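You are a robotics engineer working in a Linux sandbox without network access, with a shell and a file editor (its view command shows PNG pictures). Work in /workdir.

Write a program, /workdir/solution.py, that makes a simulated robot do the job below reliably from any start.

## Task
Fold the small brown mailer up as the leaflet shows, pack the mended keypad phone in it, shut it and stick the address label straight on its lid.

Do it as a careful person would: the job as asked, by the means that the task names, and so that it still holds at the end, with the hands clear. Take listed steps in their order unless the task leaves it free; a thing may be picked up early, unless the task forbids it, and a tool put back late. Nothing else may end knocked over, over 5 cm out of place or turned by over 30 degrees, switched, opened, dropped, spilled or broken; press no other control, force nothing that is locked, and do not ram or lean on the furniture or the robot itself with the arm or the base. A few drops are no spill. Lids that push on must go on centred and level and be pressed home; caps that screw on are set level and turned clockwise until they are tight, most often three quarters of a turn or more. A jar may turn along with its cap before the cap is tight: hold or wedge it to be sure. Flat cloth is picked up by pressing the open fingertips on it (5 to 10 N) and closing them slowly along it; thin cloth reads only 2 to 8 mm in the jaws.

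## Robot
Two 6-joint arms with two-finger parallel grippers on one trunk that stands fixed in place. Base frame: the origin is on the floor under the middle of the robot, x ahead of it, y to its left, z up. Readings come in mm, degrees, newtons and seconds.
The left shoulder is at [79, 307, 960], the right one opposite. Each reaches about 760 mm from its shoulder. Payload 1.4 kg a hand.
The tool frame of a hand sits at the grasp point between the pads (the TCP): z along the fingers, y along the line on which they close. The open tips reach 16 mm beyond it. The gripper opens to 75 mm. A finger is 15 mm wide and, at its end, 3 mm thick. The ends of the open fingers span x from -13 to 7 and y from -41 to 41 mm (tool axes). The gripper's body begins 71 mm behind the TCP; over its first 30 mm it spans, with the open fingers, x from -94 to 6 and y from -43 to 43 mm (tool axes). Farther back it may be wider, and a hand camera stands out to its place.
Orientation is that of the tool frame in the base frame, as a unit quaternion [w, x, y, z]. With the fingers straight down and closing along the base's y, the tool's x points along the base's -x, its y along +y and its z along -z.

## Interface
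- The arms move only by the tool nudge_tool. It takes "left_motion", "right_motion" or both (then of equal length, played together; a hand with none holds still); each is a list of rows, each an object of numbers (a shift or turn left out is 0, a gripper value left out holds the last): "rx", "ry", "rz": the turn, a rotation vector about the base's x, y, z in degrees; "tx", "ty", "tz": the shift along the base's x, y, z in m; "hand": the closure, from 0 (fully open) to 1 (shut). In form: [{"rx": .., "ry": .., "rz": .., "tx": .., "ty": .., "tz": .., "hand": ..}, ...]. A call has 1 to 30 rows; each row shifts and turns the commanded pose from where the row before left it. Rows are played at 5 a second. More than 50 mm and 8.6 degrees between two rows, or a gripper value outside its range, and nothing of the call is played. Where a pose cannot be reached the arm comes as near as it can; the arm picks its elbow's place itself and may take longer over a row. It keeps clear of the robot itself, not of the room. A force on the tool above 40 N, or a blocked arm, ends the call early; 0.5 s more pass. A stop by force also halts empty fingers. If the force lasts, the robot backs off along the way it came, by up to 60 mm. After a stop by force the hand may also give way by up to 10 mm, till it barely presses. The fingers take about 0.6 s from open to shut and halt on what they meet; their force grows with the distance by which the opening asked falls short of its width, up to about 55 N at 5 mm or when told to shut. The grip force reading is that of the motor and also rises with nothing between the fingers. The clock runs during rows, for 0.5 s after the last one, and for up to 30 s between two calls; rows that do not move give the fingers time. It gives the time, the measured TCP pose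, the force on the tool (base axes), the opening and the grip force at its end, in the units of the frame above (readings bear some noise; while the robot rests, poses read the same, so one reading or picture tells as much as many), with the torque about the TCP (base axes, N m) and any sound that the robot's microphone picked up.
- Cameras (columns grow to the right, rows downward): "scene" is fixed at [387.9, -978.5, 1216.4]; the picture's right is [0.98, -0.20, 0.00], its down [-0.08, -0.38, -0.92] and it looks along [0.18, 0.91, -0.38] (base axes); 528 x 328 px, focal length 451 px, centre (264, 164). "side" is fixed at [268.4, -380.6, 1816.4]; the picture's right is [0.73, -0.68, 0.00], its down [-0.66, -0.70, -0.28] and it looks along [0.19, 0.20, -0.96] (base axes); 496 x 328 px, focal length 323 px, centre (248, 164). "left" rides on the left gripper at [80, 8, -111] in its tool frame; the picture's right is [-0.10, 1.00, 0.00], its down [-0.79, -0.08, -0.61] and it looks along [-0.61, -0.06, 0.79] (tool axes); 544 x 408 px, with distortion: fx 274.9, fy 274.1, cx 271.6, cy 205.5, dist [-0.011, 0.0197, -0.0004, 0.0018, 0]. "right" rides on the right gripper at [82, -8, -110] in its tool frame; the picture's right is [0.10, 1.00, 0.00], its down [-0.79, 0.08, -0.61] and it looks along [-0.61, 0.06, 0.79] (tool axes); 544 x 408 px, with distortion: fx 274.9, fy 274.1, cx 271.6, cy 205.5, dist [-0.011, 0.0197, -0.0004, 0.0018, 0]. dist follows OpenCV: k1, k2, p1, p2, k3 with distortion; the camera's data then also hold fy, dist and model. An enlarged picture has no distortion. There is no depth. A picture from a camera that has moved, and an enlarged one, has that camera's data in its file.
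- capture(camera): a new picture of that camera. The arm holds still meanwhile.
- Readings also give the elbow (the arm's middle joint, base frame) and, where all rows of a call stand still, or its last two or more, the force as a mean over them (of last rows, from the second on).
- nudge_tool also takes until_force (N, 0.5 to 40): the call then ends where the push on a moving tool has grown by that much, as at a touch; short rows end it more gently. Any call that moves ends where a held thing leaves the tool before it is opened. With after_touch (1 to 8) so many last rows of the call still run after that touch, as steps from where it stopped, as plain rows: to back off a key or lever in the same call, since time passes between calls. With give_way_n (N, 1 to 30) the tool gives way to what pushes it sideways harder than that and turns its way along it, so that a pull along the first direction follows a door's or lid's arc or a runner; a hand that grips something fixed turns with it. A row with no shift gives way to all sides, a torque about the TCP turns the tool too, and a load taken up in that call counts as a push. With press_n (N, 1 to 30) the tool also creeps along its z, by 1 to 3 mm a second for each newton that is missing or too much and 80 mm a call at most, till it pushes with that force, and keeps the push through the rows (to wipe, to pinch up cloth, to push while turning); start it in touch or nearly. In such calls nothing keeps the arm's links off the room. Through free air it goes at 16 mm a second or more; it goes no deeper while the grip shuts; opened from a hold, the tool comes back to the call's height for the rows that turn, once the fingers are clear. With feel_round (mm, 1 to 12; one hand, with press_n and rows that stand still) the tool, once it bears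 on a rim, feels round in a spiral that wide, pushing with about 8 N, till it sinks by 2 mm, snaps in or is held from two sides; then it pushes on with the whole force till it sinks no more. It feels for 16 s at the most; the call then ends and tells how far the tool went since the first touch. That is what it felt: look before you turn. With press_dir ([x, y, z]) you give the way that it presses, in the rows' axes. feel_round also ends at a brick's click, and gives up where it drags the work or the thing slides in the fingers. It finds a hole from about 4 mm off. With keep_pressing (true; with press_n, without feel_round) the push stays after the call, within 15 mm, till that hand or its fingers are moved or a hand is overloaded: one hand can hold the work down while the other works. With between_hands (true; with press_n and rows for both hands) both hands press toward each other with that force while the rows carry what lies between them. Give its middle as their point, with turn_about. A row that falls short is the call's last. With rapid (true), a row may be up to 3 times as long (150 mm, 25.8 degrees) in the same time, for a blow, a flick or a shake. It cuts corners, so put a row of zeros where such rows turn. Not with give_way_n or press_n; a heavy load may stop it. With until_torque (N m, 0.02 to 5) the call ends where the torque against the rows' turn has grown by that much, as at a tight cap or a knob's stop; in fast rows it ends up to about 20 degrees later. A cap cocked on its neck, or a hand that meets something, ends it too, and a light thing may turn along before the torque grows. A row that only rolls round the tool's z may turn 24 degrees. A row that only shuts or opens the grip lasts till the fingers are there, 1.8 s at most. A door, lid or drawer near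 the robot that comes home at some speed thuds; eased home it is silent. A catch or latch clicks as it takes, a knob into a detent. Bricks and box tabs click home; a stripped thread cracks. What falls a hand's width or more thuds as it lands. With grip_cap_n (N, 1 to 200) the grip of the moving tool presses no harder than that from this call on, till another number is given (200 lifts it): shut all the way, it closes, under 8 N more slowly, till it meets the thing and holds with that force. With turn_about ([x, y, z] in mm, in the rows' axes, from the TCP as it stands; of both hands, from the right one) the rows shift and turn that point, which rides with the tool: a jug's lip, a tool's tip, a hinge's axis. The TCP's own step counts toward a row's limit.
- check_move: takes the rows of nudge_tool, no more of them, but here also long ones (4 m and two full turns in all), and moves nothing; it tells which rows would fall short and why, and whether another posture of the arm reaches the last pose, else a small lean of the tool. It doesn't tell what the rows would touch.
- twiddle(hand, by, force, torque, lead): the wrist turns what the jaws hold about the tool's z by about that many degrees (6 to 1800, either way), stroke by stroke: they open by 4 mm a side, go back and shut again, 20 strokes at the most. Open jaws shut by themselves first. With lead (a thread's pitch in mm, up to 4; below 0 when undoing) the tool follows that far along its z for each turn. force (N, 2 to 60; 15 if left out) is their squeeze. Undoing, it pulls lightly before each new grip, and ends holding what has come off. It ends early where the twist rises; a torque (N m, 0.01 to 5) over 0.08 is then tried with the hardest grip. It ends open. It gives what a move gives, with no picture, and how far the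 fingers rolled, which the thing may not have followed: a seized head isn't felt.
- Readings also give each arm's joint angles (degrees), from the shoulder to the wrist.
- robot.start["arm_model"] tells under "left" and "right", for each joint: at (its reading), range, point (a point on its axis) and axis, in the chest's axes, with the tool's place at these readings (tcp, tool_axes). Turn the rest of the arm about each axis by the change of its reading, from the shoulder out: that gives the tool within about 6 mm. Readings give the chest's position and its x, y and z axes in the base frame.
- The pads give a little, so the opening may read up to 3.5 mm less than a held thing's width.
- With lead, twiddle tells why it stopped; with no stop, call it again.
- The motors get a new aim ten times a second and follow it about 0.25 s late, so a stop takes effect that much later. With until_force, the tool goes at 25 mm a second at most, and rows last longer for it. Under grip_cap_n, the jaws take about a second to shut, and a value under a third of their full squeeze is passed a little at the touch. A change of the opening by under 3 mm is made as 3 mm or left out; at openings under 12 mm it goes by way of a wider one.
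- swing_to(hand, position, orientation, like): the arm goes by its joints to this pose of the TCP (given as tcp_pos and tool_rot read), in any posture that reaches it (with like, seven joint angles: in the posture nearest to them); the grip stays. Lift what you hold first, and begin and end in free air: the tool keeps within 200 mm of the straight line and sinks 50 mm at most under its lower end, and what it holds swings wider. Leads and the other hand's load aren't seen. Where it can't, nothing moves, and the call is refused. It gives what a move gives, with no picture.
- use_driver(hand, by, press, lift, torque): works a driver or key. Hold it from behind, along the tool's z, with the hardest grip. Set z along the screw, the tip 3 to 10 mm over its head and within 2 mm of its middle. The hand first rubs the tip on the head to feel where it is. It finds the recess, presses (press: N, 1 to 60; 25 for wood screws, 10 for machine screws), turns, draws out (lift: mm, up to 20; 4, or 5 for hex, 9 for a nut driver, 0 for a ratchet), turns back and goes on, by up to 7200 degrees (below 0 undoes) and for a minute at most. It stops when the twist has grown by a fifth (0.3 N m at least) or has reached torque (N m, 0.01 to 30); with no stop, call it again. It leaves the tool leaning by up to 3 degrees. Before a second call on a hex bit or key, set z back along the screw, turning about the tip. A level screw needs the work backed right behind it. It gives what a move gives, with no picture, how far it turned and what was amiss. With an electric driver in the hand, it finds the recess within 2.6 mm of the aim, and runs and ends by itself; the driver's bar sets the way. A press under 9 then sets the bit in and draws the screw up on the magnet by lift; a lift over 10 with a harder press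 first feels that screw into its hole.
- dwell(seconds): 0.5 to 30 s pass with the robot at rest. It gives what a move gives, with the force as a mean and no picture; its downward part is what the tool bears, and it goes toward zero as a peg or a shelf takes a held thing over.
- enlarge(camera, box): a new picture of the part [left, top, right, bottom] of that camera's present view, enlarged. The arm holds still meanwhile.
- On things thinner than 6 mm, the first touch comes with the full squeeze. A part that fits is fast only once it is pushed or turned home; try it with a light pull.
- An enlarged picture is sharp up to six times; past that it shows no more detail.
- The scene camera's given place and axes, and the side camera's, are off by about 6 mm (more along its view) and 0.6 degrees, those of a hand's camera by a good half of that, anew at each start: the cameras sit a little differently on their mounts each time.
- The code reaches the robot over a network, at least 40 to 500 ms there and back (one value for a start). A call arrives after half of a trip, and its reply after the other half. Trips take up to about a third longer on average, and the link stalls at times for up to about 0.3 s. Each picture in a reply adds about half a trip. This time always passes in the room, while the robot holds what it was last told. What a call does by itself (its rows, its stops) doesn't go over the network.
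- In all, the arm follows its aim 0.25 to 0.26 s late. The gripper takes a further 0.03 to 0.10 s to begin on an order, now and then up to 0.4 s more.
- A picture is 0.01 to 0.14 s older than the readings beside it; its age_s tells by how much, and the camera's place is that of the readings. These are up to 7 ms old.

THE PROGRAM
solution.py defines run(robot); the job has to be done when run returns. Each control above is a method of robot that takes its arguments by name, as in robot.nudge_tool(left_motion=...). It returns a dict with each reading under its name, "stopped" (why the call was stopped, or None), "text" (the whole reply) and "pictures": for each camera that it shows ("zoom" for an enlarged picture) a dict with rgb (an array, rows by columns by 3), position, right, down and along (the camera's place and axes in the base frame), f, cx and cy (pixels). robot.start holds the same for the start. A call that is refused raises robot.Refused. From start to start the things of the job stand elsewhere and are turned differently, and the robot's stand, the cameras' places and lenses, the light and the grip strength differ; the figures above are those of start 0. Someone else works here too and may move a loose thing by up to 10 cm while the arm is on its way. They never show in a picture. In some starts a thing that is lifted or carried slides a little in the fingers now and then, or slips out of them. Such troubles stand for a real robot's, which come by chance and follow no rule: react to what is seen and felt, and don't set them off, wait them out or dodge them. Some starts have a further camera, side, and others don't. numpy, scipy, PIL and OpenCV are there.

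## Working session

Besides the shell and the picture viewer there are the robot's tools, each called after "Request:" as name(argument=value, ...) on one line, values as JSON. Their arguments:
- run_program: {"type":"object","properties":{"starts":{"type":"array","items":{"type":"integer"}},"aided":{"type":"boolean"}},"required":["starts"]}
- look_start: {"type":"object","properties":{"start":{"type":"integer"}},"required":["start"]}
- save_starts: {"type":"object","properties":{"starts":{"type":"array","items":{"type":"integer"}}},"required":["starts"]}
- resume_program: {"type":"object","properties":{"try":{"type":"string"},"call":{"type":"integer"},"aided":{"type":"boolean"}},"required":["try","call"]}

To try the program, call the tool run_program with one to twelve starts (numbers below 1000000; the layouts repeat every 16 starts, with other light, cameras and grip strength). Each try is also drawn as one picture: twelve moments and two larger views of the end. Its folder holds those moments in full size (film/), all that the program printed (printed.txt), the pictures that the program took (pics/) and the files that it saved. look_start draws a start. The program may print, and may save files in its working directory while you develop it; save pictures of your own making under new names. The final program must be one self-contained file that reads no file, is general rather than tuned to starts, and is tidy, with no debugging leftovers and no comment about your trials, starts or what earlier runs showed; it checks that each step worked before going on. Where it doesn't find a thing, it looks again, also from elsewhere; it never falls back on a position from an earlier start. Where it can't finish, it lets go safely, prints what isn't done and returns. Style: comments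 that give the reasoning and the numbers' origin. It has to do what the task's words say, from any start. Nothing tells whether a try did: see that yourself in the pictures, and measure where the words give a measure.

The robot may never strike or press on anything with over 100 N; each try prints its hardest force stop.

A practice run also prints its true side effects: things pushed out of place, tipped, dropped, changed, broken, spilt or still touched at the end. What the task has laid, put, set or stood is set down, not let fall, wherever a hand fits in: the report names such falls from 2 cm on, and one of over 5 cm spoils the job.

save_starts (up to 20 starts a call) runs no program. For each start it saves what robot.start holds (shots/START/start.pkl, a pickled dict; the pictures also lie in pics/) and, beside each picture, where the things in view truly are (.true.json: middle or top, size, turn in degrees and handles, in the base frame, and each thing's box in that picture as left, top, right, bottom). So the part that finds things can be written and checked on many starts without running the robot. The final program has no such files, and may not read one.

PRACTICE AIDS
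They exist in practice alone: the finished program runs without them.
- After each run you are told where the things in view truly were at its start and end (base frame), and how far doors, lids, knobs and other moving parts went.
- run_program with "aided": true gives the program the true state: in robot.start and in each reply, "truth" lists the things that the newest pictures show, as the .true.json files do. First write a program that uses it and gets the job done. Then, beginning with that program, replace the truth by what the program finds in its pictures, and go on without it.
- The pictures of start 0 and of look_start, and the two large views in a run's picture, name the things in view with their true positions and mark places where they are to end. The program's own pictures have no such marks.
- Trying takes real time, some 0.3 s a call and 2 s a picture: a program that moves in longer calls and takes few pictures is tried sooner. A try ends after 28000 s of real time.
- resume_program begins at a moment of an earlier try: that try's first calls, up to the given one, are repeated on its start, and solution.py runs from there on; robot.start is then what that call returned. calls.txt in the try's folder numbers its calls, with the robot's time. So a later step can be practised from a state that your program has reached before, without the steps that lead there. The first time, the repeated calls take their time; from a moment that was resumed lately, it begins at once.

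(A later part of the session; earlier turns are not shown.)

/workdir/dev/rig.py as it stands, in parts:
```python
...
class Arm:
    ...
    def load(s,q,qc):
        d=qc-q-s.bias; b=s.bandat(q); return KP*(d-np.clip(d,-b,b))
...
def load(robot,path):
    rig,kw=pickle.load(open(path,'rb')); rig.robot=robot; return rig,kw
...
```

```bash
cd /workdir && sed -n 271,527p dev/job.py
```

```text
        s.hold(o,H,w=30)
        s.travel(a,shift(T[0],out*22+Z*35),60,grip_cap_n=200,rest=0); s.run(a,[shift(T[0],out*16)],step=10,free=True); s.run(a,[T[0]],step=5); s.report(a,T[0],along(0)[1])
        s.follow(a,along,0,2,1,.8,.5,most=5,tol=3); s.look('scooped',(side*150,0,20),30)
        s.run(a,[P(3)],w=24,force=s.M[:3,:3]@along(3)[3]*1.5,rest=0); s.run(a,[P(4)],w=0,step=3,rest=4,grip_cap_n=30); log('  clamp',a.width); s.look('clamped',(side*150,0,20),30)
        s.follow(a,along,4,7,.75,.3,3,most=9,tol=3); s.g.call('dwell',seconds=3); s.look('lifted',(side*120,0,40),40)
        s.run(a,[P(6),P(5.4)],step=8,rest=0); s.g.play({a.name:[a.goal]*2},grip={a.name:45},free=False,rest=0); s.run(a,[shift(a.goal,-a.goal[:3,2]*45)],step=14)
        s.look('rest',(side*120,0,40),40,guess={S+'out':42,S+'in':30})
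    def side(s,side,Y=-4,watch=(),rails=False,held=False):
        a=s.arm(side); o=s.mate(a); S='R' if side>0 else 'L'; b=[s.A[S+n] for n in ('out','top','in')]; X=np.array([side,0,0.])
        # out, top, in, r, stand-off, lean, outer finger's X
        K=np.array([[*b,18,14,42,44],[*b,18,2,42,44],[78,b[1]+8,b[2]+6,15,2,44,50],[95,max(b[1]+8,16),max(b[2]+6,42),14,1,44,52],[97,42,48,15,1,42,48],
                    [90,55,55,17,1,45,98],[88,66,70,17,0,46,96.5],[89,72,85,20,0,26,95.5],[90,70,104,24,0,0,94.5]],float)
        def state(k):
            A={S+'out':k[0],S+'top':k[1],S+'in':k[2]}; return A,s.spot(S+'in',side*(148+k[3]),Y,k[4],A)
        W=[k[6] if k[6]<80 else (k[6]-side*state(k)[1][0])/np.cos(k[5]*RAD) for k in K]; K=np.c_[K,W]
        def key(u,x=(0,0,0)):
            k=[np.interp(u,np.arange(len(K)),c) for c in K.T]; A,p=state(k); w=k[7]; pt=TIP+[0,side*w/2,0]; f=np.interp(u,[1,4],[1,0])
            return at(rot([0,1,0],side*k[5])@rot([1,0,0],x[0]*f+x[2]*(1-f))@rot(Z,side*x[1]*f)@FRONT,p,pt),pt,w,A
        us=np.arange(len(K)); states=[{**s.A,**key(u)[3]} for u in us]
        T,x=s.best(a,lambda x:np.array([[key(u,v)[0] for u in us] for v in x]),[5,0,10],[20,20,15],K[:,7],states,(S+'in',S+'top',S+'out',S+'fear',S+'bear'),tag='side')
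        along=lambda u:key(u,x)[:3]; out=s.M[:3,:3]@X; C=(side*90,0,25)
        if not held: s.hold(o,s.plan_hold(o,[20,-4,25,60],[25,10,25,60],[s.A],cloud(a,T[:7],K[:7,7]),30),w=30)
        s.travel(a,shift(T[0],out*15+Z*20),W[0],grip_cap_n=20,rest=0); s.run(a,T[:1],step=10,free=True); s.report(a,T[0],along(0)[1])
        F=s.guide(a,along,[0,1,1.5,2,3,3.5,4,5,5.5,6],-X*.5,most=8,watch=watch); s.A.update(key(6)[3]); s.ck('half'); s.unhold(o)
        if rails: s.look('unheld'); s.press_ears(o,s.plan_ears(o,cloud(a,[s.M@along(u)[0] for u in (6,7,8)],30)),24)
        else: s.park(o)
        s.look('before',C,20); K2=[along(u) for u in np.linspace(6,8,9)[1:]]
        s.g.play({a.name:[s.M@k[0] for k in K2]},grip={a.name:[max(k[2],14) for k in K2]},force={a.name:-Z*4},free=False); s.look('upright',C,20)
        s.latch(a,side,C)
        if rails: s.unhold(o); s.park(o)
    def latch(s,a,side,C,tilt=30,deep=20):
        R=s.M[:3,:3]; R0=rot([1,0,0],tilt)@FRONT; play=lambda Ts,F,**kw:s.g.play({a.name:Ts},force={a.name:F},free=False,**kw)
        p=s.tip(a.name); N=3
        for n in range(5):
            play([s.M@at(R0,[p[0],p[1],deep])]*(1+3*(n==0)),-Z*N,grip={a.name:0},grip_cap_n=7); z=s.tip(a.name)[2]; log('  down',N,z,a.width)
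            if z<deep+4: break
            N+=min(3,.3*(z-deep))
        s.look('light',C,25); play([a.pose()]*4,-Z*8,grip_cap_n=50); log(a.width,s.tip(a.name)); s.look('firm',C,25); s.ck('firm')
        T0=a.pose(); d=(46.5-s.tip(a.name)[2])/np.cos(tilt*RAD); axis=R@[0,-side,0]; pivot=app(T0,[0,-side*4.5,16-d])
        def roll(lam):
            w=9*np.cos(lam*RAD)+(d+9*np.sin(lam*RAD))*np.tan(lam*RAD); return at(rot(axis,lam)@T0[:3,:3],pivot,[0,-side*w/2,16-d])
        tq=0; lam=0
        for want in (4,8,12,16,20,22):
            tq=max(tq,600); r=play([roll((lam+want)/2),roll(want)],[0,0,-16,*TIP,*(axis*tq)],grip_cap_n=35); lam=want
            got=diff(a.pose(),T0)[3:]@axis/RAD; log(want,got,int(tq),a.width,pd(diff(a.pose(),a.goal)),s.g.last[a.name+'_grip_force']); s.look('roll %d'%want,C,20)
            if 'click' in r.get('text',''): break
            tq=np.clip(tq+(want-got)*150,0,2400)
        s.g.play({a.name:[roll(lam*f) for f in (.6,.3,0)]},grip={a.name:[30,40,50]},free=False,rest=2); s.look('opened',C,20); s.ck('opened')
    def slide(s,a,goal):
        side=-a.side; G=at(rot([1,0,0],10)@FRONT,[side*90,-4,26]); T=s.M@G
        if np.linalg.norm(a.tip()-app(T,TIP))>25: s.travel(a,shift(T,Z*50),50,grip_cap_n=20,rest=0)
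        s.run(a,[T],step=10); s.g.play({a.name:[T]*6},grip={a.name:0},free=False,grip_cap_n=20); log('  gripped',a.width)
        n=int(max(np.linalg.norm((goal@G)[:3,3]-T[:3,3])/15,np.linalg.norm(diff(goal,s.M)[3:])/RAD/4,2))
        s.g.play({a.name:[m@G for m in interp(s.M,goal,n)]},force={a.name:-Z},free=False); s.M=goal
        s.g.play({a.name:[a.goal]*3},grip={a.name:50},free=False); s.run(a,[shift(a.goal,Z*55)],step=14); s.look('slid')
    def plan_ears(s,a,other):
        side=-a.side; S='R' if side>0 else 'L'; A0=dict(s.A); pt=np.array([-26.,0,-8.4])
        def key(f,up=0):
            A={**A0,**{n:A0[n]+(92-A0[n])*f for n in ('front','back')}}; F=frames(A)
            p,q=[app(F[S+n],[side*127,sy*(54+37.4),-1.5]) for n,sy in (('fear',-1),('bear',1))]
            return (p+q)/2+Z*up,q[1]-p[1]-4,A
        K=[key(0,45),key(0,10)]+[key(f) for f in (0,.33,.66,1)]; w=np.array([k[1] for k in K]); P=np.array([k[0] for k in K])
        make=lambda x:poses(hand_rot(side,x)[:,None],np.broadcast_to(P,(len(x),)+P.shape),pt)
        T,x=s.best(a,make,[42,0,-90],[10,5,15],w,[k[2] for k in K],(S+'fear',S+'bear'),other,'ears')
        return inv(s.M)@T,w,pt
    def press_ears(s,a,plan,N=14):
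        T,w,pt=plan; T=s.M@T; side=-a.side
        s.travel(a,T[0],w[0],grip_cap_n=20); s.run(a,T[1:2],step=10,free=True); s.report(a,T[1],pt); s.look('over',(side*95,0,30),30)
        s.g.play({a.name:list(T[2:])+[T[-1]]*2},grip={a.name:list(w[2:])},force={a.name:[[0,0,-N*f,*pt] for f in (0,.15,.3,.5,.8,1)]},free=False); s.report(a,T[-1],pt); s.look('ears pressed',(side*95,0,30),30)
    def plan_wing(s,side,to,other=None):
        a=s.arm(side); S='R' if side>0 else 'L'; n=S+'wing'; b=s.A.get(n,0)
        def key(u,x,back=0):
            F=frames({**s.A,n:u})[n]; z=np.array([-side*np.sin(x[0]*RAD),-np.cos(x[0]*RAD),0]); return F@at(tool(z,x=[side,0,0]),np.array([side*x[2],x[1],-1.5])-z*back)
        us=np.linspace(b,to,6); rest=.58*to if to>b else 0; K=[(b,50),(b,20)]+[(u,0) for u in us]+[(rest,25),(rest,50)]; w=[30,30]+[3]*6+[30,30]
        T,x=s.best(a,lambda x:np.array([[key(u,v,k) for u,k in K] for v in x]),[42,172,106],[8,4,2],np.array(w),[{**s.A,n:u} for u,k in K],(n,),other,n)
        return (lambda u,k=0:key(u,x,k)),b,rest,cloud(a,T,np.array(w))
    def wing(s,side,to,plan):
        a=s.arm(side); key,b,rest,_=plan; n='RL'[side<0]+'wing'; C=(side*90,50,100)
        s.travel(a,s.M@key(b,50),30,grip_cap_n=20,rest=0); s.run(a,[s.M@key(b)],step=12,free=True); s.g.play({a.name:[a.goal]*5},grip={a.name:0},free=False); log('  clamp',a.width); s.look('clamped',C,40)
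        s.run(a,[s.M@key(u) for u in np.linspace(b,to,int(abs(to-b)/7)+2)[1:]],turn=8); s.g.call('dwell',seconds=3); s.look('twisted',C,40)
        s.run(a,[s.M@key(u) for u in np.linspace(to,rest,int(abs(to-rest)/7)+2)[1:]],turn=8,rest=0); s.g.play({a.name:[a.goal]*2},grip={a.name:30},free=False,rest=0); s.run(a,[s.M@key(rest,50)],step=14)
        s.look('rest',guess={n:rest})
    def unbend(s,side,to=-35):
        a=s.arm(side); o=s.mate(a); n='RL'[side<0]+'wing'; b=s.A[n]
        def key(u,off=4):
            A={n:-u}; return s.spot(n,side*113,168,-3-off,A),A,0,0,-frames({**s.A,**A})[n][:3,2]
        k0=key(-b,16); k1=key(-10,14)
        along,entry,leave,_,_=s.plan_sweep(a,key,np.linspace(-b,-to,5),[(k0[0]+Z*50,*k0[1:]),k0],[k1,(k1[0]+Z*50,*k1[1:])],[15,15,30,0,0,0],[15,15,60,0,0,0],(n,),n)
        s.travel(a,s.M@entry[0],0,grip_cap_n=20,rest=0); s.run(a,s.M@entry[1:],step=12,free=True)
        s.follow(a,along,-b-5,-to,25,.02,.5,most=5,tol=3); s.g.call('dwell',seconds=4); s.look(n,(side*90,50,100),60)
        s.run(a,[s.M@along(u)[0] for u in (10,)]+list(s.M@leave),step=12); s.look('rest',guess={n:0})
    def exact(s,a,pt=TIP,tol=1.3,n=4):
        es=[]
        for _ in range(n+1):
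            e=np.linalg.norm(s.g.err(a.name,pt)); es.append(e)
            if e<tol or s.dry or len(es)>n: break
            d=a.qg-SLACK*a.dir-a.q; a.bias+=np.where(d*a.dir>0,d,0)*.9
            s.g.play({a.name:[a.goal]},free=False,rest=0)
        log('  exact',np.array(es))
    def crease_top(s,side,Y=-4,r=8):
        a=s.arm(side); o=s.mate(a); S='R' if side>0 else 'L'; b=[s.A[S+n] for n in ('out','top','in')]; X=np.array([side,0,0.]); C=(side*90,0,40)
        # out, top, in, stand-off, force
        K=np.array([[*b,14,0],[*b,5,0],[65,b[1]+3,b[2]+2,1,1],[90,b[1]+8,b[2]+5,1,3],[90,25,35,1,7],[90,50,33,1,9],[90,75,30,1,11],[90,92,28,1,13]],float)
        def key(u,x):
            k=[np.interp(u,np.arange(len(K)),c) for c in K.T]; A={S+'out':k[0],S+'top':k[1],S+'in':k[2]}; th=np.radians(min(k[0]+k[1]+k[2]/2,155))
            return at(rot([0,1,0],side*42)@rot([1,0,0],x[0])@rot(Z,side*x[1])@FRONT,s.spot(S+'in',side*(148+r),Y,k[3],A)),A,k[4]*np.array([-side*np.sin(th),0,np.cos(th)])
        us=np.arange(len(K)); T,x=s.best(a,lambda x:np.array([[key(u,v)[0] for u in us] for v in x]),[5,0],[20,10],0,[{**s.A,**key(u,(0,0))[1]} for u in us],(S+'in',S+'top',S+'out'),tag='top')
        out=s.M[:3,:3]@X; R=s.M[:3,:3]; M=s.M
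        s.travel(a,shift(T[0],out*15+Z*20),0,grip_cap_n=20,rest=0); s.run(a,T[:2],step=10,free=True); s.exact(a); s.report(a,T[1],TIP)
        hold=o.push
        for u in range(2,8):
            ks=[key(v,x) for v in (u-.5,u)]
            s.g.play({a.name:[M@k[0] for k in ks],o.name:[o.goal]},force={a.name:[R@k[2] for k in ks],o.name:[hold-R@k[2]*[.6,.6,0] for k in ks]},free=False); s.report(a,T[u],TIP); s.look('u %d'%u,C,25); s.M=M
        s.g.call('dwell',seconds=4)
        s.g.play({a.name:[M@key(u,x)[0] for u in (5,4,3,2.5,2,1.5,0)],o.name:[o.goal]},force={o.name:hold},free=False); s.run(a,[shift(a.goal,out*15+Z*25)],step=14); s.look('rest',C,40,guess={S+'out':50,S+'top':50,S+'in':22})
    def pack(s,P0):
        a=s.g.left; grasp=lambda P,flip:P@pose(rot(Z,flip)@DOWN,[0,0,19]); P1=s.M@pose(None,[0,-8,0])
        G0,G1=[grasp(P,max((0,180),key=lambda f:ik_many(a,grasp(P,f))[1])) for P in (P0,P1)]; s.boxes.pop('phone',0)
        s.travel(a,shift(G0,Z*70),75,grip_cap_n=200); s.run(a,[G0],step=12,free=True); s.run(a,[G0]*4,w=0,grip_cap_n=20); log('phone width',a.width)
        s.run(a,[shift(G0,Z*75)],step=20); s.travel(a,shift(G1,Z*75)); log(s.room(a,np.array([[shift(G1,Z*z) for z in (75,40,0)]]),48,[s.A],why=True))
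        s.run(a,[shift(G1,Z*8)],step=14); s.run(a,[G1],step=3); s.look('set',(0,0,40),70); s.run(a,[G1]*2,w=66); s.run(a,[shift(G1,Z*70)],step=20)
    def plan_clamp(s,a,states,other):
        side=-a.side
        make=lambda x:poses(hand_rot(side,np.c_[x[:,0],0*x[:,0],0*x[:,0]+90])[:,None],np.c_[side*x[:,1],0*x[:,0]-54,0*x[:,0]+28][:,None],TIP)
        return s.best(a,make,[45,45],[15,20],12,states,('Rfear','Lfear','front'),other,'clamp')[0][0]
    def clamp(s,a,T):
        s.travel(a,shift(T,Z*45),36,grip_cap_n=20,rest=0); s.run(a,[T],step=12,free=True); s.g.play({a.name:[T]*6},grip={a.name:0},force={a.name:-Z*4},free=False); log('  clamp',a.width,s.tip(a.name))
    def twist_tuck(s,a,to=100,lid=-24):
        side=-a.side; b=s.A.get('tuck',0); l0=s.A.get('lid',0)
        def key(u,x,back=0):
            A={**s.A,'tuck':u,'lid':np.interp(u,[b,to-35,to],[l0,l0,lid])}; z=np.array([-side*np.sin(x[0]*RAD),-np.cos(x[0]*RAD),0]); return frames(A)['tuck']@at(tool(z,x=[side,0,0]),np.array([side*x[1],222,-1.5])-z*back),A
        us=np.linspace(b,to,8); rest=.58*to; K=[(b,55),(b,20)]+[(u,0) for u in us]+[(rest,25),(rest,55)]; w=[44,44]+[3]*8+[36,36]
        T,x=s.best(a,lambda x:np.array([[key(u,v,k)[0] for u,k in K] for v in x]),[30,0],[15,25],np.array(w),[key(u,(0,0))[1] for u,k in K],('tuck',),None,'tuck')
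        P=lambda u,k=0:s.M@key(u,x,k)[0]; C=(0,40,130)
        s.travel(a,P(b,55),44,grip_cap_n=20,rest=0); s.run(a,[P(b)],step=12,free=True); s.g.play({a.name:[a.goal]*8},grip={a.name:0},free=False); log('  clamp',a.width); s.look('clamped',C,60)
        s.run(a,[P(u) for u in np.linspace(b,to,15)[1:]],turn=8,force=-Z*2); s.g.call('dwell',seconds=5); s.look('twisted',C,60)
        s.run(a,[P(u) for u in np.linspace(to,rest,7)[1:]],turn=8,rest=0); s.g.play({a.name:[a.goal]*2},grip={a.name:36},free=False,rest=0); s.run(a,[P(rest,55)],step=14)
        s.look('rest',C,60,guess={'tuck':rest})
    def unclamp(s,a):
        s.g.play({a.name:[a.pose()]*2},grip={a.name:40},free=False,rest=0); s.run(a,[shift(a.goal,Z*45)],step=14,rest=0)
    def shove(s,a,goal):
        G=inv(s.M)@a.goal; n=int(max(np.linalg.norm((goal@G)[:3,3]-a.goal[:3,3])/15,np.linalg.norm(diff(goal,s.M)[3:])/RAD/4,2))
        s.g.play({a.name:[m@G for m in interp(s.M,goal,n)]},force={a.name:-Z*2},free=False); s.M=goal; s.look('shoved')
    def plan_rail(s,a,other,pt=(-20.,0,-2.6),X=88,w=30,lean=44):
        side=-a.side; S='RL'[side<0]; pt=np.array(pt)
        make=lambda x:poses(hand_rot(side,np.c_[x[:,0],x[:,1],x[:,2]])[:,None],np.c_[0*x[:,0]+side*X,x[:,3],0*x[:,0]+49.5][:,None],pt)
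        return s.best(a,make,[lean,0,-90,-12],[4,0,20*(w<40),8],w,[s.A],(S+'out',S+'in',S+'top',S+'fear',S+'bear','front'),other,'rail')[0][0],pt,w
    def rail(s,a,plan,N=8):
        T,pt,w=plan; s.travel(a,shift(T,Z*35),w,grip_cap_n=20,rest=0); s.run(a,[shift(T,Z*8)],step=12,free=True); s.exact(a,pt,2,2)
        s.g.play({a.name:[T]*4},force={a.name:[[0,0,-N*f,*pt] for f in (.2,.5,.8,1)]},free=False); s.report(a,T,pt)
    def shut(s,a,X=25):
        o=s.mate(a); X=X*a.side; l0,b=s.A.get('lid',0),s.A['tuck']
        # lid, tuck, stand-off, force
        K=np.array([[l0,b,30,0],[l0,b,8,0],[l0,b+8,2,1],[l0+5,88,2,3],[15,112,2,4],[30,115,2,4],[45,115,2,4],[58,115,2,4],[68,112,2,4],[76,106,2,4],[76,100,20,0]],float)
        def key(u,x):
            k=[np.interp(u,np.arange(len(K)),c) for c in K.T]; A={'lid':k[0],'tuck':k[1]}; p=s.spot('tuck',X,207+20,k[2],A); d=np.array([X,54,46.5])-p
            return at(hand_rot(-a.side,[x[0],x[1],90]),p),A,k[3]*d/np.linalg.norm(d)
        us=np.arange(len(K)); T,x=s.best(a,lambda x:np.array([[key(u,v)[0] for u in us] for v in x]),[25,42],[10,8],0,[{**s.A,**key(u,(0,0))[1]} for u in us],('tuck','lid','front'),tag='shut')
        R=s.M[:3,:3]; M=s.M; C=(0,0,80); pass
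        s.travel(a,T[0],0,grip_cap_n=20,rest=0); s.run(a,T[1:2],step=10,free=True); s.exact(a,TIP,2,2)
        for u in range(2,10):
            ks=[key(v,x) for v in (u-.67,u-.33,u)]
            s.g.play({a.name:[M@k[0] for k in ks]},force={a.name:[R@k[2] for k in ks]},free=False); s.report(a,T[u],TIP); s.look('u %d'%u,C,70); s.M=M; s.ck('u%d'%u)
        s.run(a,T[-1:],step=6); s.look('let go',C,70,guess={'lid':76,'tuck':100}); s.ck('tucked')
    def flatten_tuck(s,a,r=27,X=20,keep=False):
        b=s.A['tuck']; l0=s.A.get('lid',0); X=X*a.side; C=(0,40,140); o=s.mate(a)
        # tuck, stand-off, gap behind the lid
        K=np.array([[b,30,12],[b,8,12],[max(75,b),1,10],[max(95,b+8),1,8],[115,0,4],[135,0,0],[155,0,0]],float)
        def key(u,x):
            k=[np.interp(u,np.arange(len(K)),c) for c in K.T]; A={'lid':l0*(u<2),'tuck':k[0]}; p=s.spot('tuck',X,207+r,k[1],A); R=hand_rot(-a.side,[x[0],x[1],90]); sg=np.sign(R[1,1])
            w=(55.5+k[2]-p[1])/abs(R[1,1]); pt=TIP+[0,-sg*w/2,0]; return at(R,p,pt),pt,w,A
        us=np.arange(len(K)); W=np.array([key(u,(0,0))[2] for u in us])
        T,x=s.best(a,lambda x:np.array([[key(u,v)[0] for u in us] for v in x]),[10,-8],[15,12],W,[{**s.A,**key(u,(0,0))[3]} for u in us],('tuck','lid'),cloud(o,[o.goal],o.width),tag='flat')
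        along=lambda u:key(u,x)[:3]; M=s.M
        s.travel(a,T[0],along(0)[2],grip_cap_n=30,rest=0); s.run(a,T[1:2],step=10,free=True,w=along(1)[2]); s.exact(a,along(1)[1],2,2)
        F=s.guide(a,along,[1,2,3,4,5,6],(0,.3,-2),most=14,tol=4,k=1,watch=(3,4,5,6),C0=C)
        s.g.play({a.name:[a.goal]*6},grip={a.name:0},force={a.name:-Z*3},free=False); log(a.width); s.look('flat',C,45); s.g.call('dwell',seconds=4)
        if keep: return
        s.g.play({a.name:[a.pose()]*3},grip={a.name:[20,40,60]},free=False,rest=0); s.run(a,[shift(a.goal,Z*55)],step=12); s.look('rest',C,45,guess={'tuck':100})
    def close_lid(s,a,r=27):
        M=s.M; L=inv(M)@a.pose(); X=app(L,TIP)[0]; sg=np.sign(L[1,1]); R0=L[:3,:3]; C=(0,0,70)
        # lid, tuck, tilt, force, more opening
        K=np.array([[0,172,0,4,0],[12,172,12,6,0],[25,165,21,4,0],[38,152,27,3,0],[50,138,32,2.5,0],[60,128,36,2.2,0],[69,122,40,2.2,0],[77,118,42,2.5,0],[78,118,36,2.5,28],[84,118,24,4,32],[90,118,15,8,32]],float)
        def key(u):
            k=[np.interp(u,np.arange(len(K)),c) for c in K.T]; A={'lid':k[0],'tuck':k[1]}; p,q=s.spot('lid',X,207-r,0,A),s.spot('tuck',X,207+r,0,A); R=rot([1,0,0],k[2])@R0
            w=abs((p-q)@R[:,1])+k[4]; pt=TIP+[0,sg*w/2,0]; return at(R,p,pt),pt,(w-2)*(k[1]<166),A,k[3]
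        us=np.arange(len(K)); log('  room',s.room(a,M@np.array([[key(u)[0] for u in us]]),np.array([key(u)[2] for u in us]),[{**s.A,**key(u)[3]} for u in us],('lid','tuck','front'),why=True))
        for u in us[1:]:
            ks=[key(v) for v in (u-.67,u-.33,u)]
            s.g.play({a.name:[M@k[0] for k in ks]},grip={a.name:[k[2] for k in ks]},force={a.name:[[0,0,-k[4],*k[1]] for k in ks]},free=False); s.report(a,M@ks[-1][0],ks[-1][1]); log('  w',a.width,ks[-1][2]); s.look('u %d'%u,C,55); s.M=M; s.ck('u%d'%u)
            if not s.dry and s.A['lid']<K[u,0]-16: return
        for N in (14,):
            s.g.play({a.name:[a.goal]*3},force={a.name:[0,0,-N,*ks[-1][1]]},free=False); s.look('press',C,55)
        s.run(a,[shift(a.goal,Z*70)],step=8); s.look('let go',C,55); s.ck('shut')
    def press_home(s,a,tilt0=42):
        M=s.M; L=inv(M)@a.goal; sg=np.sign(L[1,1]); w0=a.width; P=app(L,TIP+[0,sg*w0/2,0]); C=(0,0,50); R0=rot([1,0,0],-tilt0)@L[:3,:3]
        # tilt, opening, sink, force
        K=np.array([[tilt0,w0,0,3],[30,w0+2,0,3],[15,w0+9,0,3],[6,44,2,3],[6,56,10,4],[6,56,P[2]-48,7],[6,56,P[2]-48,15]],float)
        def key(u):
            k=[np.interp(u,np.arange(len(K)),c) for c in K.T]; pt=TIP+[0,sg*k[1]/2,0]; return at(rot([1,0,0],k[0])@R0,P-Z*k[2],pt),pt,k[1],k[3]
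        for u in range(1,len(K)):
            ks=[key(v) for v in (u-.67,u-.33,u)]
            s.g.play({a.name:[M@k[0] for k in ks]},grip={a.name:[k[2] for k in ks]},force={a.name:[[0,0,-k[3],*k[1]] for k in ks]},free=False); s.report(a,M@ks[-1][0],ks[-1][1]); s.look('u %d'%u,C,45); s.M=M; s.ck('p%d'%u)
            if not s.dry and s.A['lid']<66: return
        s.g.call('dwell',seconds=5)
        s.g.play({a.name:[a.goal]*3},force={a.name:[[0,0,-n] for n in (8,3,0)]},free=False,rest=0); s.run(a,[shift(a.goal,Z*70)],step=8); s.look('let go',C,45); s.ck('shut')
    def vee(s,a,r=30,X=8,th=130):
        b=s.A['tuck']; l0=s.A.get('lid',0); X=X*a.side; C=(0,20,110); o=s.mate(a); M=s.M; R=M[:3,:3]
        # lid, tuck, stand-off, gap behind the lid, r, more tilt
        K=np.array([[l0,b,22,14,r+3,16],[l0,b,7,14,r+3,10],[4,max(70,b),1,14,r+1,4],[7,max(92,b+8),1,12,r,0],[12,112,0,7,r,0],[20,th,0,0,r,0]],float)
        def key(u,x):
            k=[np.interp(u,np.arange(len(K)),c) for c in K.T]; A={'lid':k[0],'tuck':k[1]}; q=s.spot('tuck',X,207+k[4],k[2],A); Rh=hand_rot(-a.side,[x[0],x[1]+k[5],90]); sg=np.sign(Rh[1,1])
            n=frames({**s.A,**A})['lid'][:3,2]; p=s.spot('lid',X,207,k[3],A); w=((p-q)@n)/(sg*Rh[:,1]@n); pt=TIP+[0,-sg*w/2,0]
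            return at(Rh,q,pt),pt,w,A
        us=np.arange(len(K)); W=np.array([key(u,(0,0))[2] for u in us])
        T,x=s.best(a,lambda x:np.array([[key(u,v)[0] for u in us] for v in x]),[10,-8],[15,12],W,[{**s.A,**key(u,(0,0))[3]} for u in us],('tuck','lid'),cloud(o,[o.goal],o.width),tag='vee')
        along=lambda u:key(u,x)[:3]
        s.travel(a,T[0],along(0)[2],grip_cap_n=40,rest=0); s.run(a,T[1:2],step=10,free=True,w=along(1)[2]); s.exact(a,along(1)[1],2,2)
        F=s.guide(a,along,[1,2,3,4,5],R.T@(-Z*2),most=14,tol=3.5,k=1,watch=(2,3,4,5),C0=C); s.M=M
        s.ck('vee'); G,_,w=along(5); w-=3; l1=K[-1,0]; c=np.array([0,54,46.5]); l=l1
        carry=lambda l:pose(rot([1,0,0],l-l1),c-rot([1,0,0],l-l1)@c)@G
        log('  room',s.room(a,M@np.array([[carry(l) for l in (30,50,76)]]),w,[{**s.A,'lid':l,'tuck':th} for l in (30,50,76)],('lid','tuck','front'),why=True))
        s.g.play({a.name:[a.goal]*2},grip={a.name:w},force={a.name:R@F},free=False,rest=0)
        for l2,N in ((35,3.2),(55,2.4),(76,2.5)):
            s.g.play({a.name:[M@carry(v) for v in np.linspace(l,l2,5)[1:]]},force={a.name:-Z*N},free=False); l=l2; s.report(a,M@carry(l),TIP); log('  w',a.width); s.look('lid %d'%l,(0,0,70),50); s.M=M; s.ck('l%d'%l)
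            if not s.dry and (s.A['lid']<l-16 or s.A['tuck']<103): return
        return l-l1
    def peel(s,a,L,pitch=58,deep=11):
        G=lambda y,z,p=pitch:L@at(hand_rot(-a.side,[0,p,90]),[0,-45+deep+y,z]); P=app(L,[0,-20,10]); s.boxes.pop('label',0)
        def show(tag,P=P,half=35):
            if s.dry: return
            zoom(s.g,'scene',P,half); log(tag,app(inv(L),a.tip()),a.width,a.force,[t for t in s.g.truth if 'address' in t['name']])
        log('  room',s.room(a,np.array([[G(-40,25),G(0,0)]]),24,[s.A],why=True))
        s.travel(a,G(-40,25),26,grip_cap_n=20); s.run(a,[G(-16,6),G(0,0)],step=6,free=True); s.exact(a); show('round')
        s.g.play({a.name:[a.goal]*8},grip={a.name:0},free=False); show('gripped'); s.ck('gripped')
        for y,z in ((0,10),(0,25),(5,45),(10,70),(10,100)):
            s.run(a,[G(y,z)],step=5); show('up %d'%z,P+Z*z/2,40)
        s.ck('peeled')
    def anchor(s,a):
        if s.dry: return
        T=a.kin.fk(a.q); x,y,z,w=Rot.from_matrix(T[:3,:3]).as_quat(); log('  before',(a.qc-a.q)/RAD,a.bias/RAD); q0=a.q.copy(); t=s.g.last['t']
        r=s.g.call('swing_to',hand=a.name,position=T[:3,3].tolist(),orientation=[w,x,y,z]); log(r['text'][:300].replace('\n',' | '),r['t']-t)
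        a.qc=q0; a.Tc=T; a.qg=a.q.copy(); a.goal=a.pose(); a.dir*=0; a.bias*=0; a.band=BAND.copy(); a.P=np.tile(np.diag([.4,.2])**2*RAD**2,(6,1,1)); log('  after',(a.qc-a.q)/RAD)
    def stick(s,a,X=18,deep=12):
        o=s.mate(a); M=s.M; free=90-deep; C=(X,0,55)
        def G(b,p,up=0,back=0): return M@at(hand_rot(-a.side,[0,p,90]),[X,46-free*np.cos(b*RAD)-back,46+free*np.sin(b*RAD)+up+2])
        def show(tag):
            if s.dry: return
            zoom(s.g,'scene',app(M,C),40); log(tag,s.tip(a.name),a.width,(a.qc-a.q)/RAD,[list(t.values())[1:] for t in s.g.truth if 'address' in t['name'] or t['name'].endswith('mailer')])
        K=[G(38,58,30),G(38,58,6),G(36,58),G(25,59),G(14,60),G(6,60)]; log('  room',s.room(a,np.array([K]),0,[s.A],why=True))
        H=s.best(o,lambda x:poses(hand_rot(-o.side,x),np.broadcast_to([X,18,46.],(len(x),3)),TIP)[:,None],[30,-5,60],[15,15,40],0,[s.A],('lid',),cloud(a,K[-1:],20),'press')[0][0]
        s.travel(a,K[0]); s.run(a,K[1:2],step=8,free=True); s.exact(a,TIP,2,2); show('over')
        for T in K[2:]: s.run(a,[T],step=5); show('down')
        s.ck('laid'); s.travel(o,shift(H,Z*50),0,rest=0); s.run(o,[shift(H,Z*10)],step=12,free=True); s.g.play({o.name:[H]*4},force={o.name:[-Z*n for n in (1,3,5,6)]},free=False); show('pressed')
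        s.g.play({a.name:[a.goal]*3},grip={a.name:14},free=False); show('open')
        for b in (8,16,30): s.run(a,[G(6,60,0,b)],step=3); show('back')
        s.run(a,[G(6,60,40,45)],step=12); s.unhold(o); show('free'); s.ck('stuck')
```

```bash
cd /workdir && ls shots/0 shots/0/pics && cat tools/mont.py && python3 -c "
import pickle,json
for s in range(16):
    st=pickle.load(open(f'shots/{s}/start.pkl','rb')); p=st['pictures']; c=p['scene']
    print(s,list(p),c['rgb'].shape,c['position'],[round(v,2) for v in c['along']],round(c['f']),'dist' in c, 'side' in p and p['side']['position'])
print(st.keys()); print(c.keys()); print(p['left'].keys())
" && python3 tools/mont.py view/a.png 4 0.95 $(for s in 0 1 2 3 4 5 6 7 8 9 10 11 12 13 14 15; do ls shots/$s/pics/*scene.png; done)
```

```text
shots/0:
pics
start.pkl

shots/0/pics:
000_left.json
000_left.png
000_left.true.json
000_right.json
000_right.png
000_right.true.json
000_scene.json
000_scene.png
000_scene.true.json
000_side.json
000_side.png
000_side.true.json
import sys
from PIL import Image
def mont(files,out,cols=2,scale=1.0):
    ims=[Image.open(f).convert('RGB') for f in files]
    ims=[i.resize((int(i.width*scale),int(i.height*scale)),Image.LANCZOS) for i in ims]
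    w=max(i.width for i in ims);h=max(i.height for i in ims)
    rows=(len(ims)+cols-1)//cols
    W=Image.new('RGB',(w*cols,h*rows))
    for k,i in enumerate(ims): W.paste(i,((k%cols)*w,(k//cols)*h))
    W.save(out)
if __name__=='__main__':
    mont(sys.argv[4:],sys.argv[1],int(sys.argv[2]),float(sys.argv[3]))
0 ['scene', 'right', 'left', 'side'] (328, 528, 3) [ 387.9 -978.5 1216.4] [np.float64(0.18), np.float64(0.91), np.float64(-0.38)] 451 False [ 268.4 -380.6 1816.4]
1 ['scene', 'right', 'left', 'side'] (328, 528, 3) [ -48.3  618.  1116. ] [np.float64(0.55), np.float64(-0.77), np.float64(-0.31)] 436 False [ 303.8    2.9 1762.7]
2 ['scene', 'right', 'left', 'side'] (328, 528, 3) [ 236.1  752.8 1217.2] [np.float64(0.2), np.float64(-0.88), np.float64(-0.43)] 390 False [  89.   287.2 2037.5]
3 ['scene', 'right', 'left', 'side'] (328, 528, 3) [ 385.   735.9 1180.3] [np.float64(0.01), np.float64(-0.92), np.float64(-0.39)] 451 False [ 167.5 -119.8 1761.4]
4 ['scene', 'right', 'left', 'side'] (328, 528, 3) [ 814.6 1250.8 1400. ] [np.float64(-0.27), np.float64(-0.88), np.float64(-0.39)] 451 False [ 245.1  -77.1 1888. ]
5 ['scene', 'right', 'left', 'side'] (328, 528, 3) [ 290.   806.8 1064.5] [np.float64(0.26), np.float64(-0.93), np.float64(-0.25)] 451 False [ 519.6  -90.8 1854.9]
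6 ['scene', 'right', 'left', 'side'] (328, 528, 3) [ 354.9 -892.  1238.4] [np.float64(0.24), np.float64(0.91), np.float64(-0.35)] 451 False [ 267.3  126.4 1850.2]
7 ['scene', 'right', 'left', 'side'] (328, 528, 3) [ 171.3 -789.8 1136.3] [np.float64(0.19), np.float64(0.93), np.float64(-0.32)] 451 False [ 102.4  407.3 1789.5]
8 ['scene', 'right', 'left', 'side'] (328, 528, 3) [ -46.5 1454.8 1422.2] [np.float64(0.35), np.float64(-0.87), np.float64(-0.34)] 451 False [ 281.4 -348.2 1779.8]
9 ['scene', 'right', 'left', 'side'] (328, 528, 3) [ 127.5 1244.1 1119.5] [np.float64(0.25), np.float64(-0.95), np.float64(-0.2)] 451 False [ 294.9   19.4 1755. ]
10 ['scene', 'right', 'left', 'side'] (328, 528, 3) [ -26.1 -776.4 1166.9] [np.float64(0.54), np.float64(0.79), np.float64(-0.28)] 451 False [ 178.7  152.3 1814.4]
11 ['scene', 'right', 'left', 'side'] (328, 528, 3) [ 298.3  956.1 1132.7] [np.float64(0.27), np.float64(-0.92), np.float64(-0.29)] 451 False [ 208.3   -3.7 1850.5]
12 ['scene', 'right', 'left', 'side'] (328, 528, 3) [   7.7 -815.7 1263.6] [np.float64(0.42), np.float64(0.81), np.float64(-0.4)] 451 False [ 151.   -58.8 1845.7]
13 ['scene', 'right', 'left', 'side'] (328, 528, 3) [ -29.6  687.8 1140.9] [np.float64(0.5), np.float64(-0.8), np.float64(-0.32)] 446 False [ 297.5 -231.1 1697.1]
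14 ['scene', 'right', 'left', 'side'] (328, 528, 3) [ 109.6 -913.7 1190.1] [np.float64(0.35), np.float64(0.85), np.float64(-0.38)] 451 False [ 603.3  133.6 1745.7]
15 ['scene', 'right', 'left', 'side'] (328, 528, 3) [  49.7 1173.5 1241.8] [np.float64(0.32), np.float64(-0.89), np.float64(-0.32)] 451 False [ 285.5 -191.2 1753.2]
dict_keys(['stopped', 'text', 't', 'left_tcp_pos', 'left_tool_rot', 'left_ft_force', 'left_ft_torque', 'left_width', 'left_grip_force', 'left_joint angles', 'left_elbow', 'right_tcp_pos', 'right_tool_rot', 'right_ft_force', 'right_ft_torque', 'right_width', 'right_grip_force', 'right_joint angles', 'right_elbow', 'chest position', 'chest axes', 'pictures', 'arm_model'])
dict_keys(['position', 'right', 'down', 'along', 'f', 'cx', 'cy', 'age_s', 'rgb'])
dict_keys(['position', 'right', 'down', 'along', 'f', 'cx', 'cy', 'fy', 'dist', 'model', 'age_s', 'rgb'])
```

View /workdir/view/a.png

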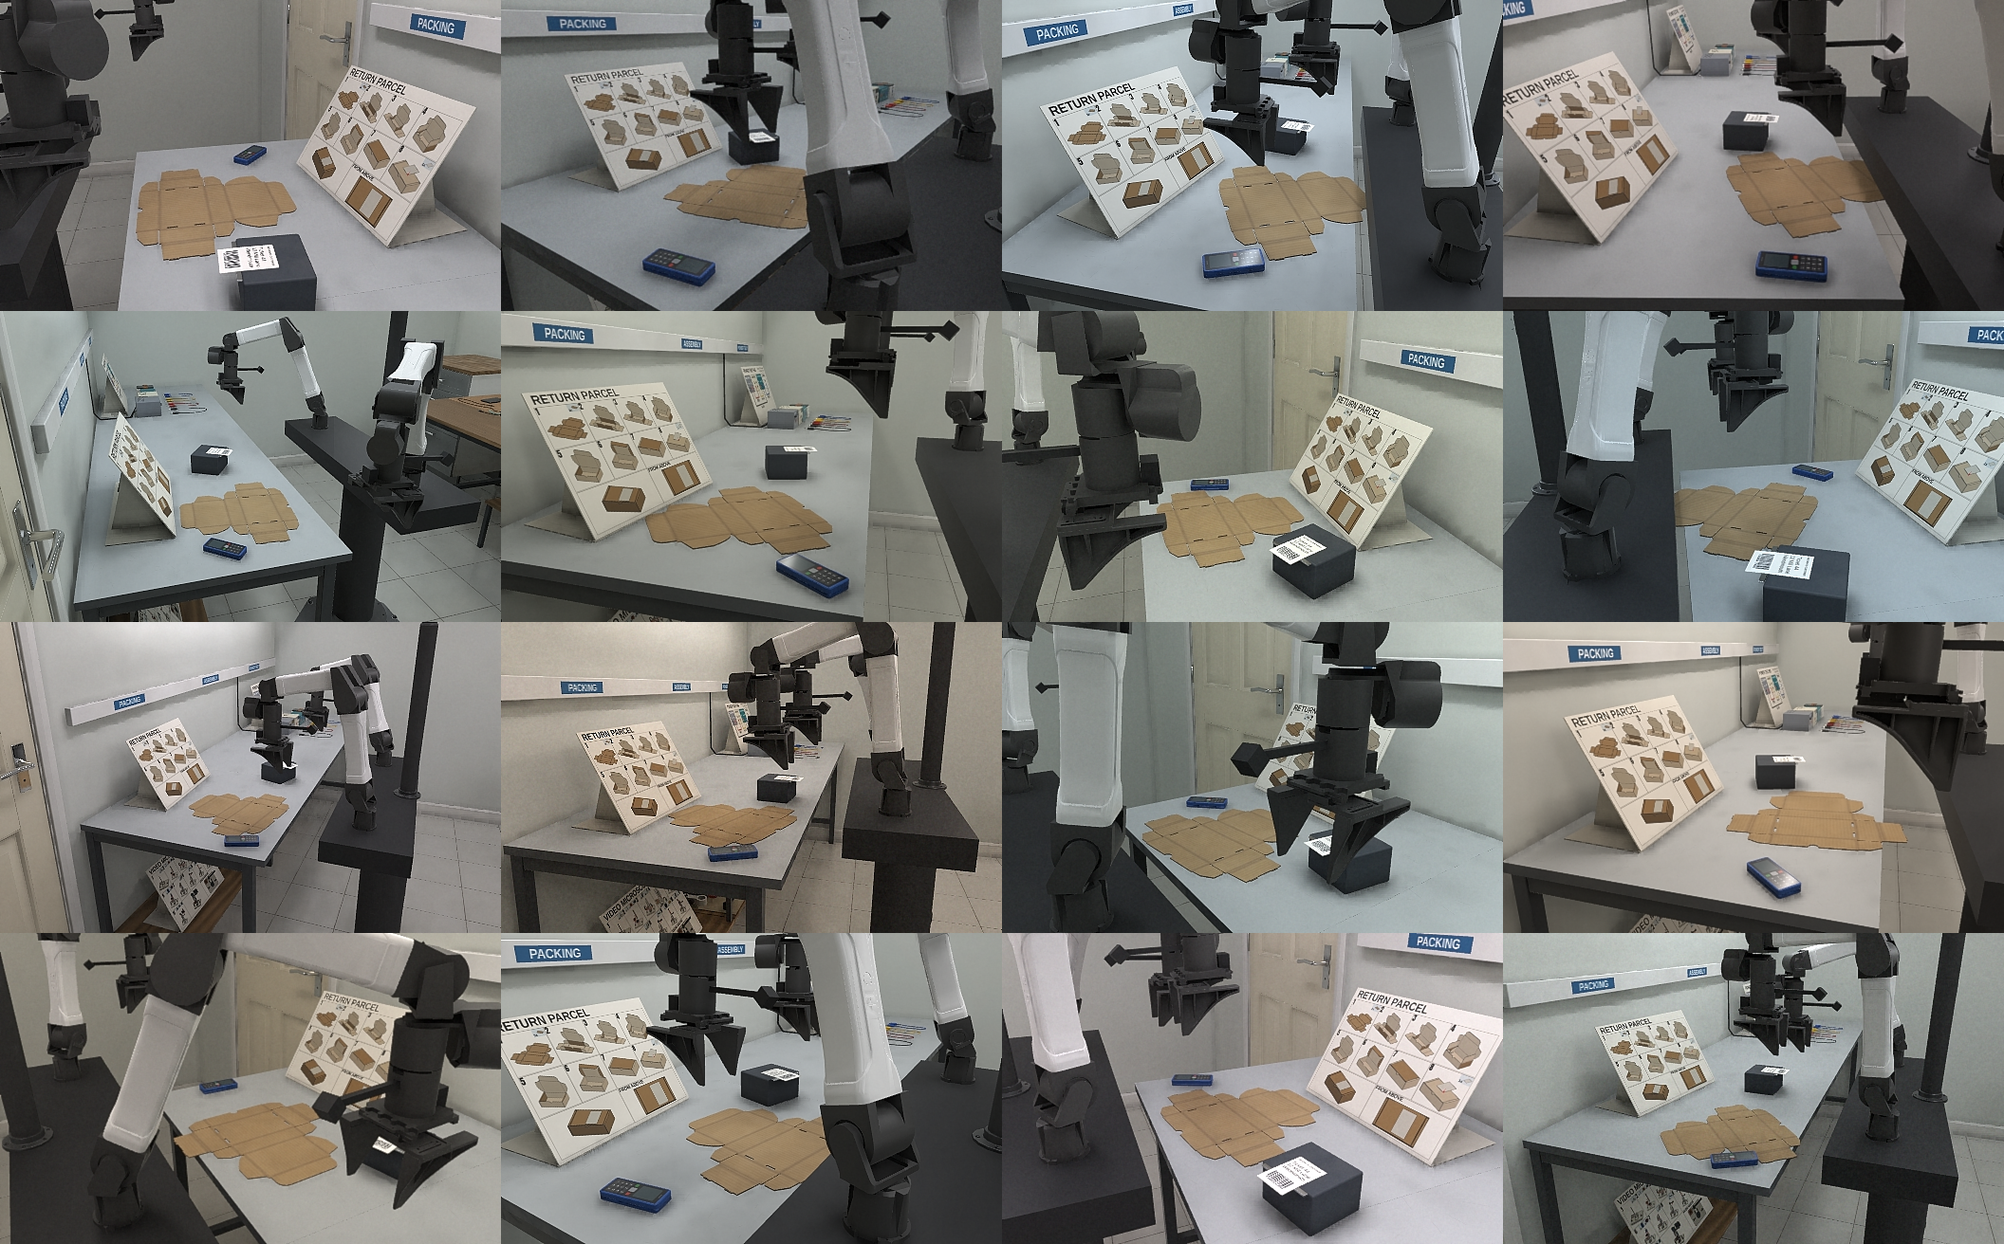

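```bash
cd /workdir && python3 -c "
import json,glob
for s in range(16):
    seen={}
    for f in glob.glob(f'shots/{s}/pics/*.true.json'):
        d=json.load(open(f)); d=d if isinstance(d,list) else d.get('things',d)
        for t in d: seen[t['name']]=t
    if s==0:
        for k,t in seen.items():
            if 'now' not in t: print(t)
    g=lambda w:[t for k,t in seen.items() if w in k and 'now' not in t]
    print(s,' | '.join('%s %s %s %s'%(t['name'][:7],t.get('centre',t.get('top')),t.get('yaw'),t.get('size')if 'leaf' in t['name'] else '') for k,t in sorted(seen.items()) if 'now' not in t and any(w in k for w in ('mailer','phone','feeder','address','leaflet'))))
"; cat tools/rect.py | head -30
```

```text
{'name': 'small brown mailer', 'centre': [400.0, -111.0, 741.0], 'size': [186.0, 108.0, 3.0], 'yaw': -90.0, 'tilt': 0, 'foot_top_z': [740.0, 743.0], 'box': [-5, 161, 33, 205]}
{'name': 'mended keypad phone', 'centre': [604.0, 136.0, 748.0], 'size': [112.0, 48.0, 17.0], 'yaw': -133.0, 'tilt': 0, 'foot_top_z': [740.0, 757.0], 'box': [121, 232, 152, 256]}
{'name': 'small brown mailer inside', 'top': [404.0, -111.0, 743.0], 'size': [142.0, 81.0], 'yaw': -90.0}
{'name': 'address label', 'centre': [486.0, -431.0, 815.0], 'size': [60.0, 90.0, 0.0], 'yaw': -94.0, 'tilt': 0, 'foot_top_z': [814.0, 816.0]}
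{'name': 'label feeder', 'centre': [524.0, -433.0, 777.0], 'size': [120.0, 118.0, 75.0], 'yaw': -94.0, 'tilt': 0, 'foot_top_z': [740.0, 815.0]}
0 address [486.0, -431.0, 815.0] -94.0  | label f [524.0, -433.0, 777.0] -94.0  | mended  [604.0, 136.0, 748.0] -133.0  | small b [400.0, -111.0, 741.0] -90.0  | small b [404.0, -111.0, 743.0] -90.0 
1 address [596.0, -310.0, 815.0] -122.0  | mended  [386.0, 217.0, 748.0] 10.0  | small b [451.0, -70.0, 741.0] -163.0  | small b [452.0, -74.0, 743.0] -163.0 
2 address [354.0, -321.0, 815.0] -101.0  | mended  [402.0, 243.0, 748.0] -157.0  | small b [384.0, 17.0, 741.0] 117.0  | small b [380.0, 15.0, 743.0] 117.0 
3 address [389.0, -367.0, 815.0] -98.0  | label f [427.0, -372.0, 777.0] -98.0  | mended  [341.0, 186.0, 748.0] 172.0  | small b [346.0, -104.0, 741.0] 108.0  | small b [343.0, -105.0, 743.0] 108.0 
4 address [496.0, -251.0, 815.0] -121.0  | label f [529.0, -270.0, 777.0] -121.0  | mended  [606.0, 297.0, 748.0] 140.0  | small b [448.0, 98.0, 741.0] -96.0  | small b [452.0, 98.0, 743.0] -96.0 
5 address [480.0, -381.0, 815.0] -72.0  | label f [516.0, -370.0, 777.0] -72.0  | mended  [360.0, 221.0, 748.0] 146.0  | small b [496.0, -34.0, 741.0] -54.0  | small b [500.0, -32.0, 743.0] -54.0 
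6 address [614.0, -246.0, 815.0] -69.0  | mended  [536.0, 269.0, 748.0] -13.0  | small b [478.0, 52.0, 741.0] -86.0  | small b [482.0, 52.0, 743.0] -86.0 
7 address [309.0, -271.0, 815.0] -115.0  | label f [344.0, -288.0, 777.0] -115.0  | mended  [546.0, 286.0, 748.0] -52.0  | small b [355.0, 56.0, 741.0] 58.0  | small b [351.0, 58.0, 743.0] 58.0 
8 address [470.0, -283.0, 815.0] -109.0  | label f [506.0, -295.0, 777.0] -109.0  | mended  [435.0, 325.0, 748.0] -157.0  | small b [485.0, 104.0, 741.0] -99.0  | small b [489.0, 103.0, 743.0] -99.0 
9 address [382.0, -178.0, 815.0] -95.0  | label f [420.0, -181.0, 777.0] -95.0  | mended  [413.0, 360.0, 748.0] -151.0  | small b [444.0, 127.0, 741.0] -108.0  | small b [447.0, 126.0, 743.0] -108.0 
10 address [524.0, -251.0, 815.0] -97.0  | label f [562.0, -256.0, 777.0] -97.0  | mended  [525.0, 246.0, 748.0] -43.0  | small b [401.0, 29.0, 741.0] -82.0  | small b [405.0, 29.0, 743.0] -82.0 
11 address [558.0, -243.0, 815.0] -70.0  | label f [594.0, -230.0, 777.0] -70.0  | mended  [463.0, 317.0, 748.0] 137.0  | small b [429.0, 67.0, 741.0] -172.0  | small b [430.0, 63.0, 743.0] -172.0 
12 address [604.0, -274.0, 815.0] -76.0  | label f [641.0, -264.0, 777.0] -76.0  | mended  [474.0, 295.0, 748.0] 178.0  | small b [448.0, 25.0, 741.0] -177.0  | small b [448.0, 21.0, 743.0] -177.0 
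13 address [474.0, -252.0, 815.0] -106.0  | label f [510.0, -262.0, 777.0] -106.0  | mended  [455.0, 284.0, 748.0] 11.0  | small b [326.0, -14.0, 741.0] -102.0  | small b [329.0, -15.0, 743.0] -102.0 
14 address [375.0, -426.0, 815.0] -77.0  | mended  [382.0, 185.0, 748.0] -24.0  | small b [373.0, -74.0, 741.0] -81.0  | small b [377.0, -73.0, 743.0] -81.0 
15 address [458.0, -235.0, 815.0] -91.0  | label f [496.0, -236.0, 777.0] -91.0  | mended  [396.0, 320.0, 748.0] 30.0  | small b [423.0, 124.0, 741.0] -49.0  | small b [426.0, 127.0, 743.0] -49.0 
import json, numpy as np, cv2
from PIL import Image
def load(path):
    c=json.load(open(path+'.json')); c={k:(np.array(v) if isinstance(v,list) else v) for k,v in c.items()}
    c['rgb']=np.array(Image.open(path+'.png').convert('RGB')); return c
def proj(c,P):
    d=P-c['position']; z=d@c['along']; x=(d@c['right'])/z; y=(d@c['down'])/z
    if 'dist' in c:
        k1,k2,p1,p2,k3=c['dist']; r2=x*x+y*y; k=1+k1*r2+k2*r2*r2+k3*r2**3
        x,y=x*k+2*p1*x*y+p2*(r2+2*x*x), y*k+p1*(r2+2*y*y)+2*p2*x*y
    return np.stack([c['f']*x+c['cx'],c.get('fy',c['f'])*y+c['cy']],-1)
```

```bash
cd /workdir && ls runs/006*/pics | head -30 && python3 tools/mont.py view/a.png 4 0.8 shots/4/pics/000_left.png shots/4/pics/000_right.png $(ls runs/006*/pics/*left.png | sed -n 2,4p) $(ls runs/006*/pics/*right.png | sed -n 2,4p)
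```

```text
000_left.json
000_left.png
000_right.json
000_right.png
000_scene.json
000_scene.png
000_side.json
000_side.png
005_left.json
005_left.png
007_left.json
007_left.png
010_left.json
010_left.png
012_left.json
012_left.png
014_left.json
014_left.png
017_left.json
017_left.png
019_left.json
019_left.png
024_right.json
024_right.png
027_right.json
027_right.png
029_right.json
029_right.png
032_right.json
032_right.png
```

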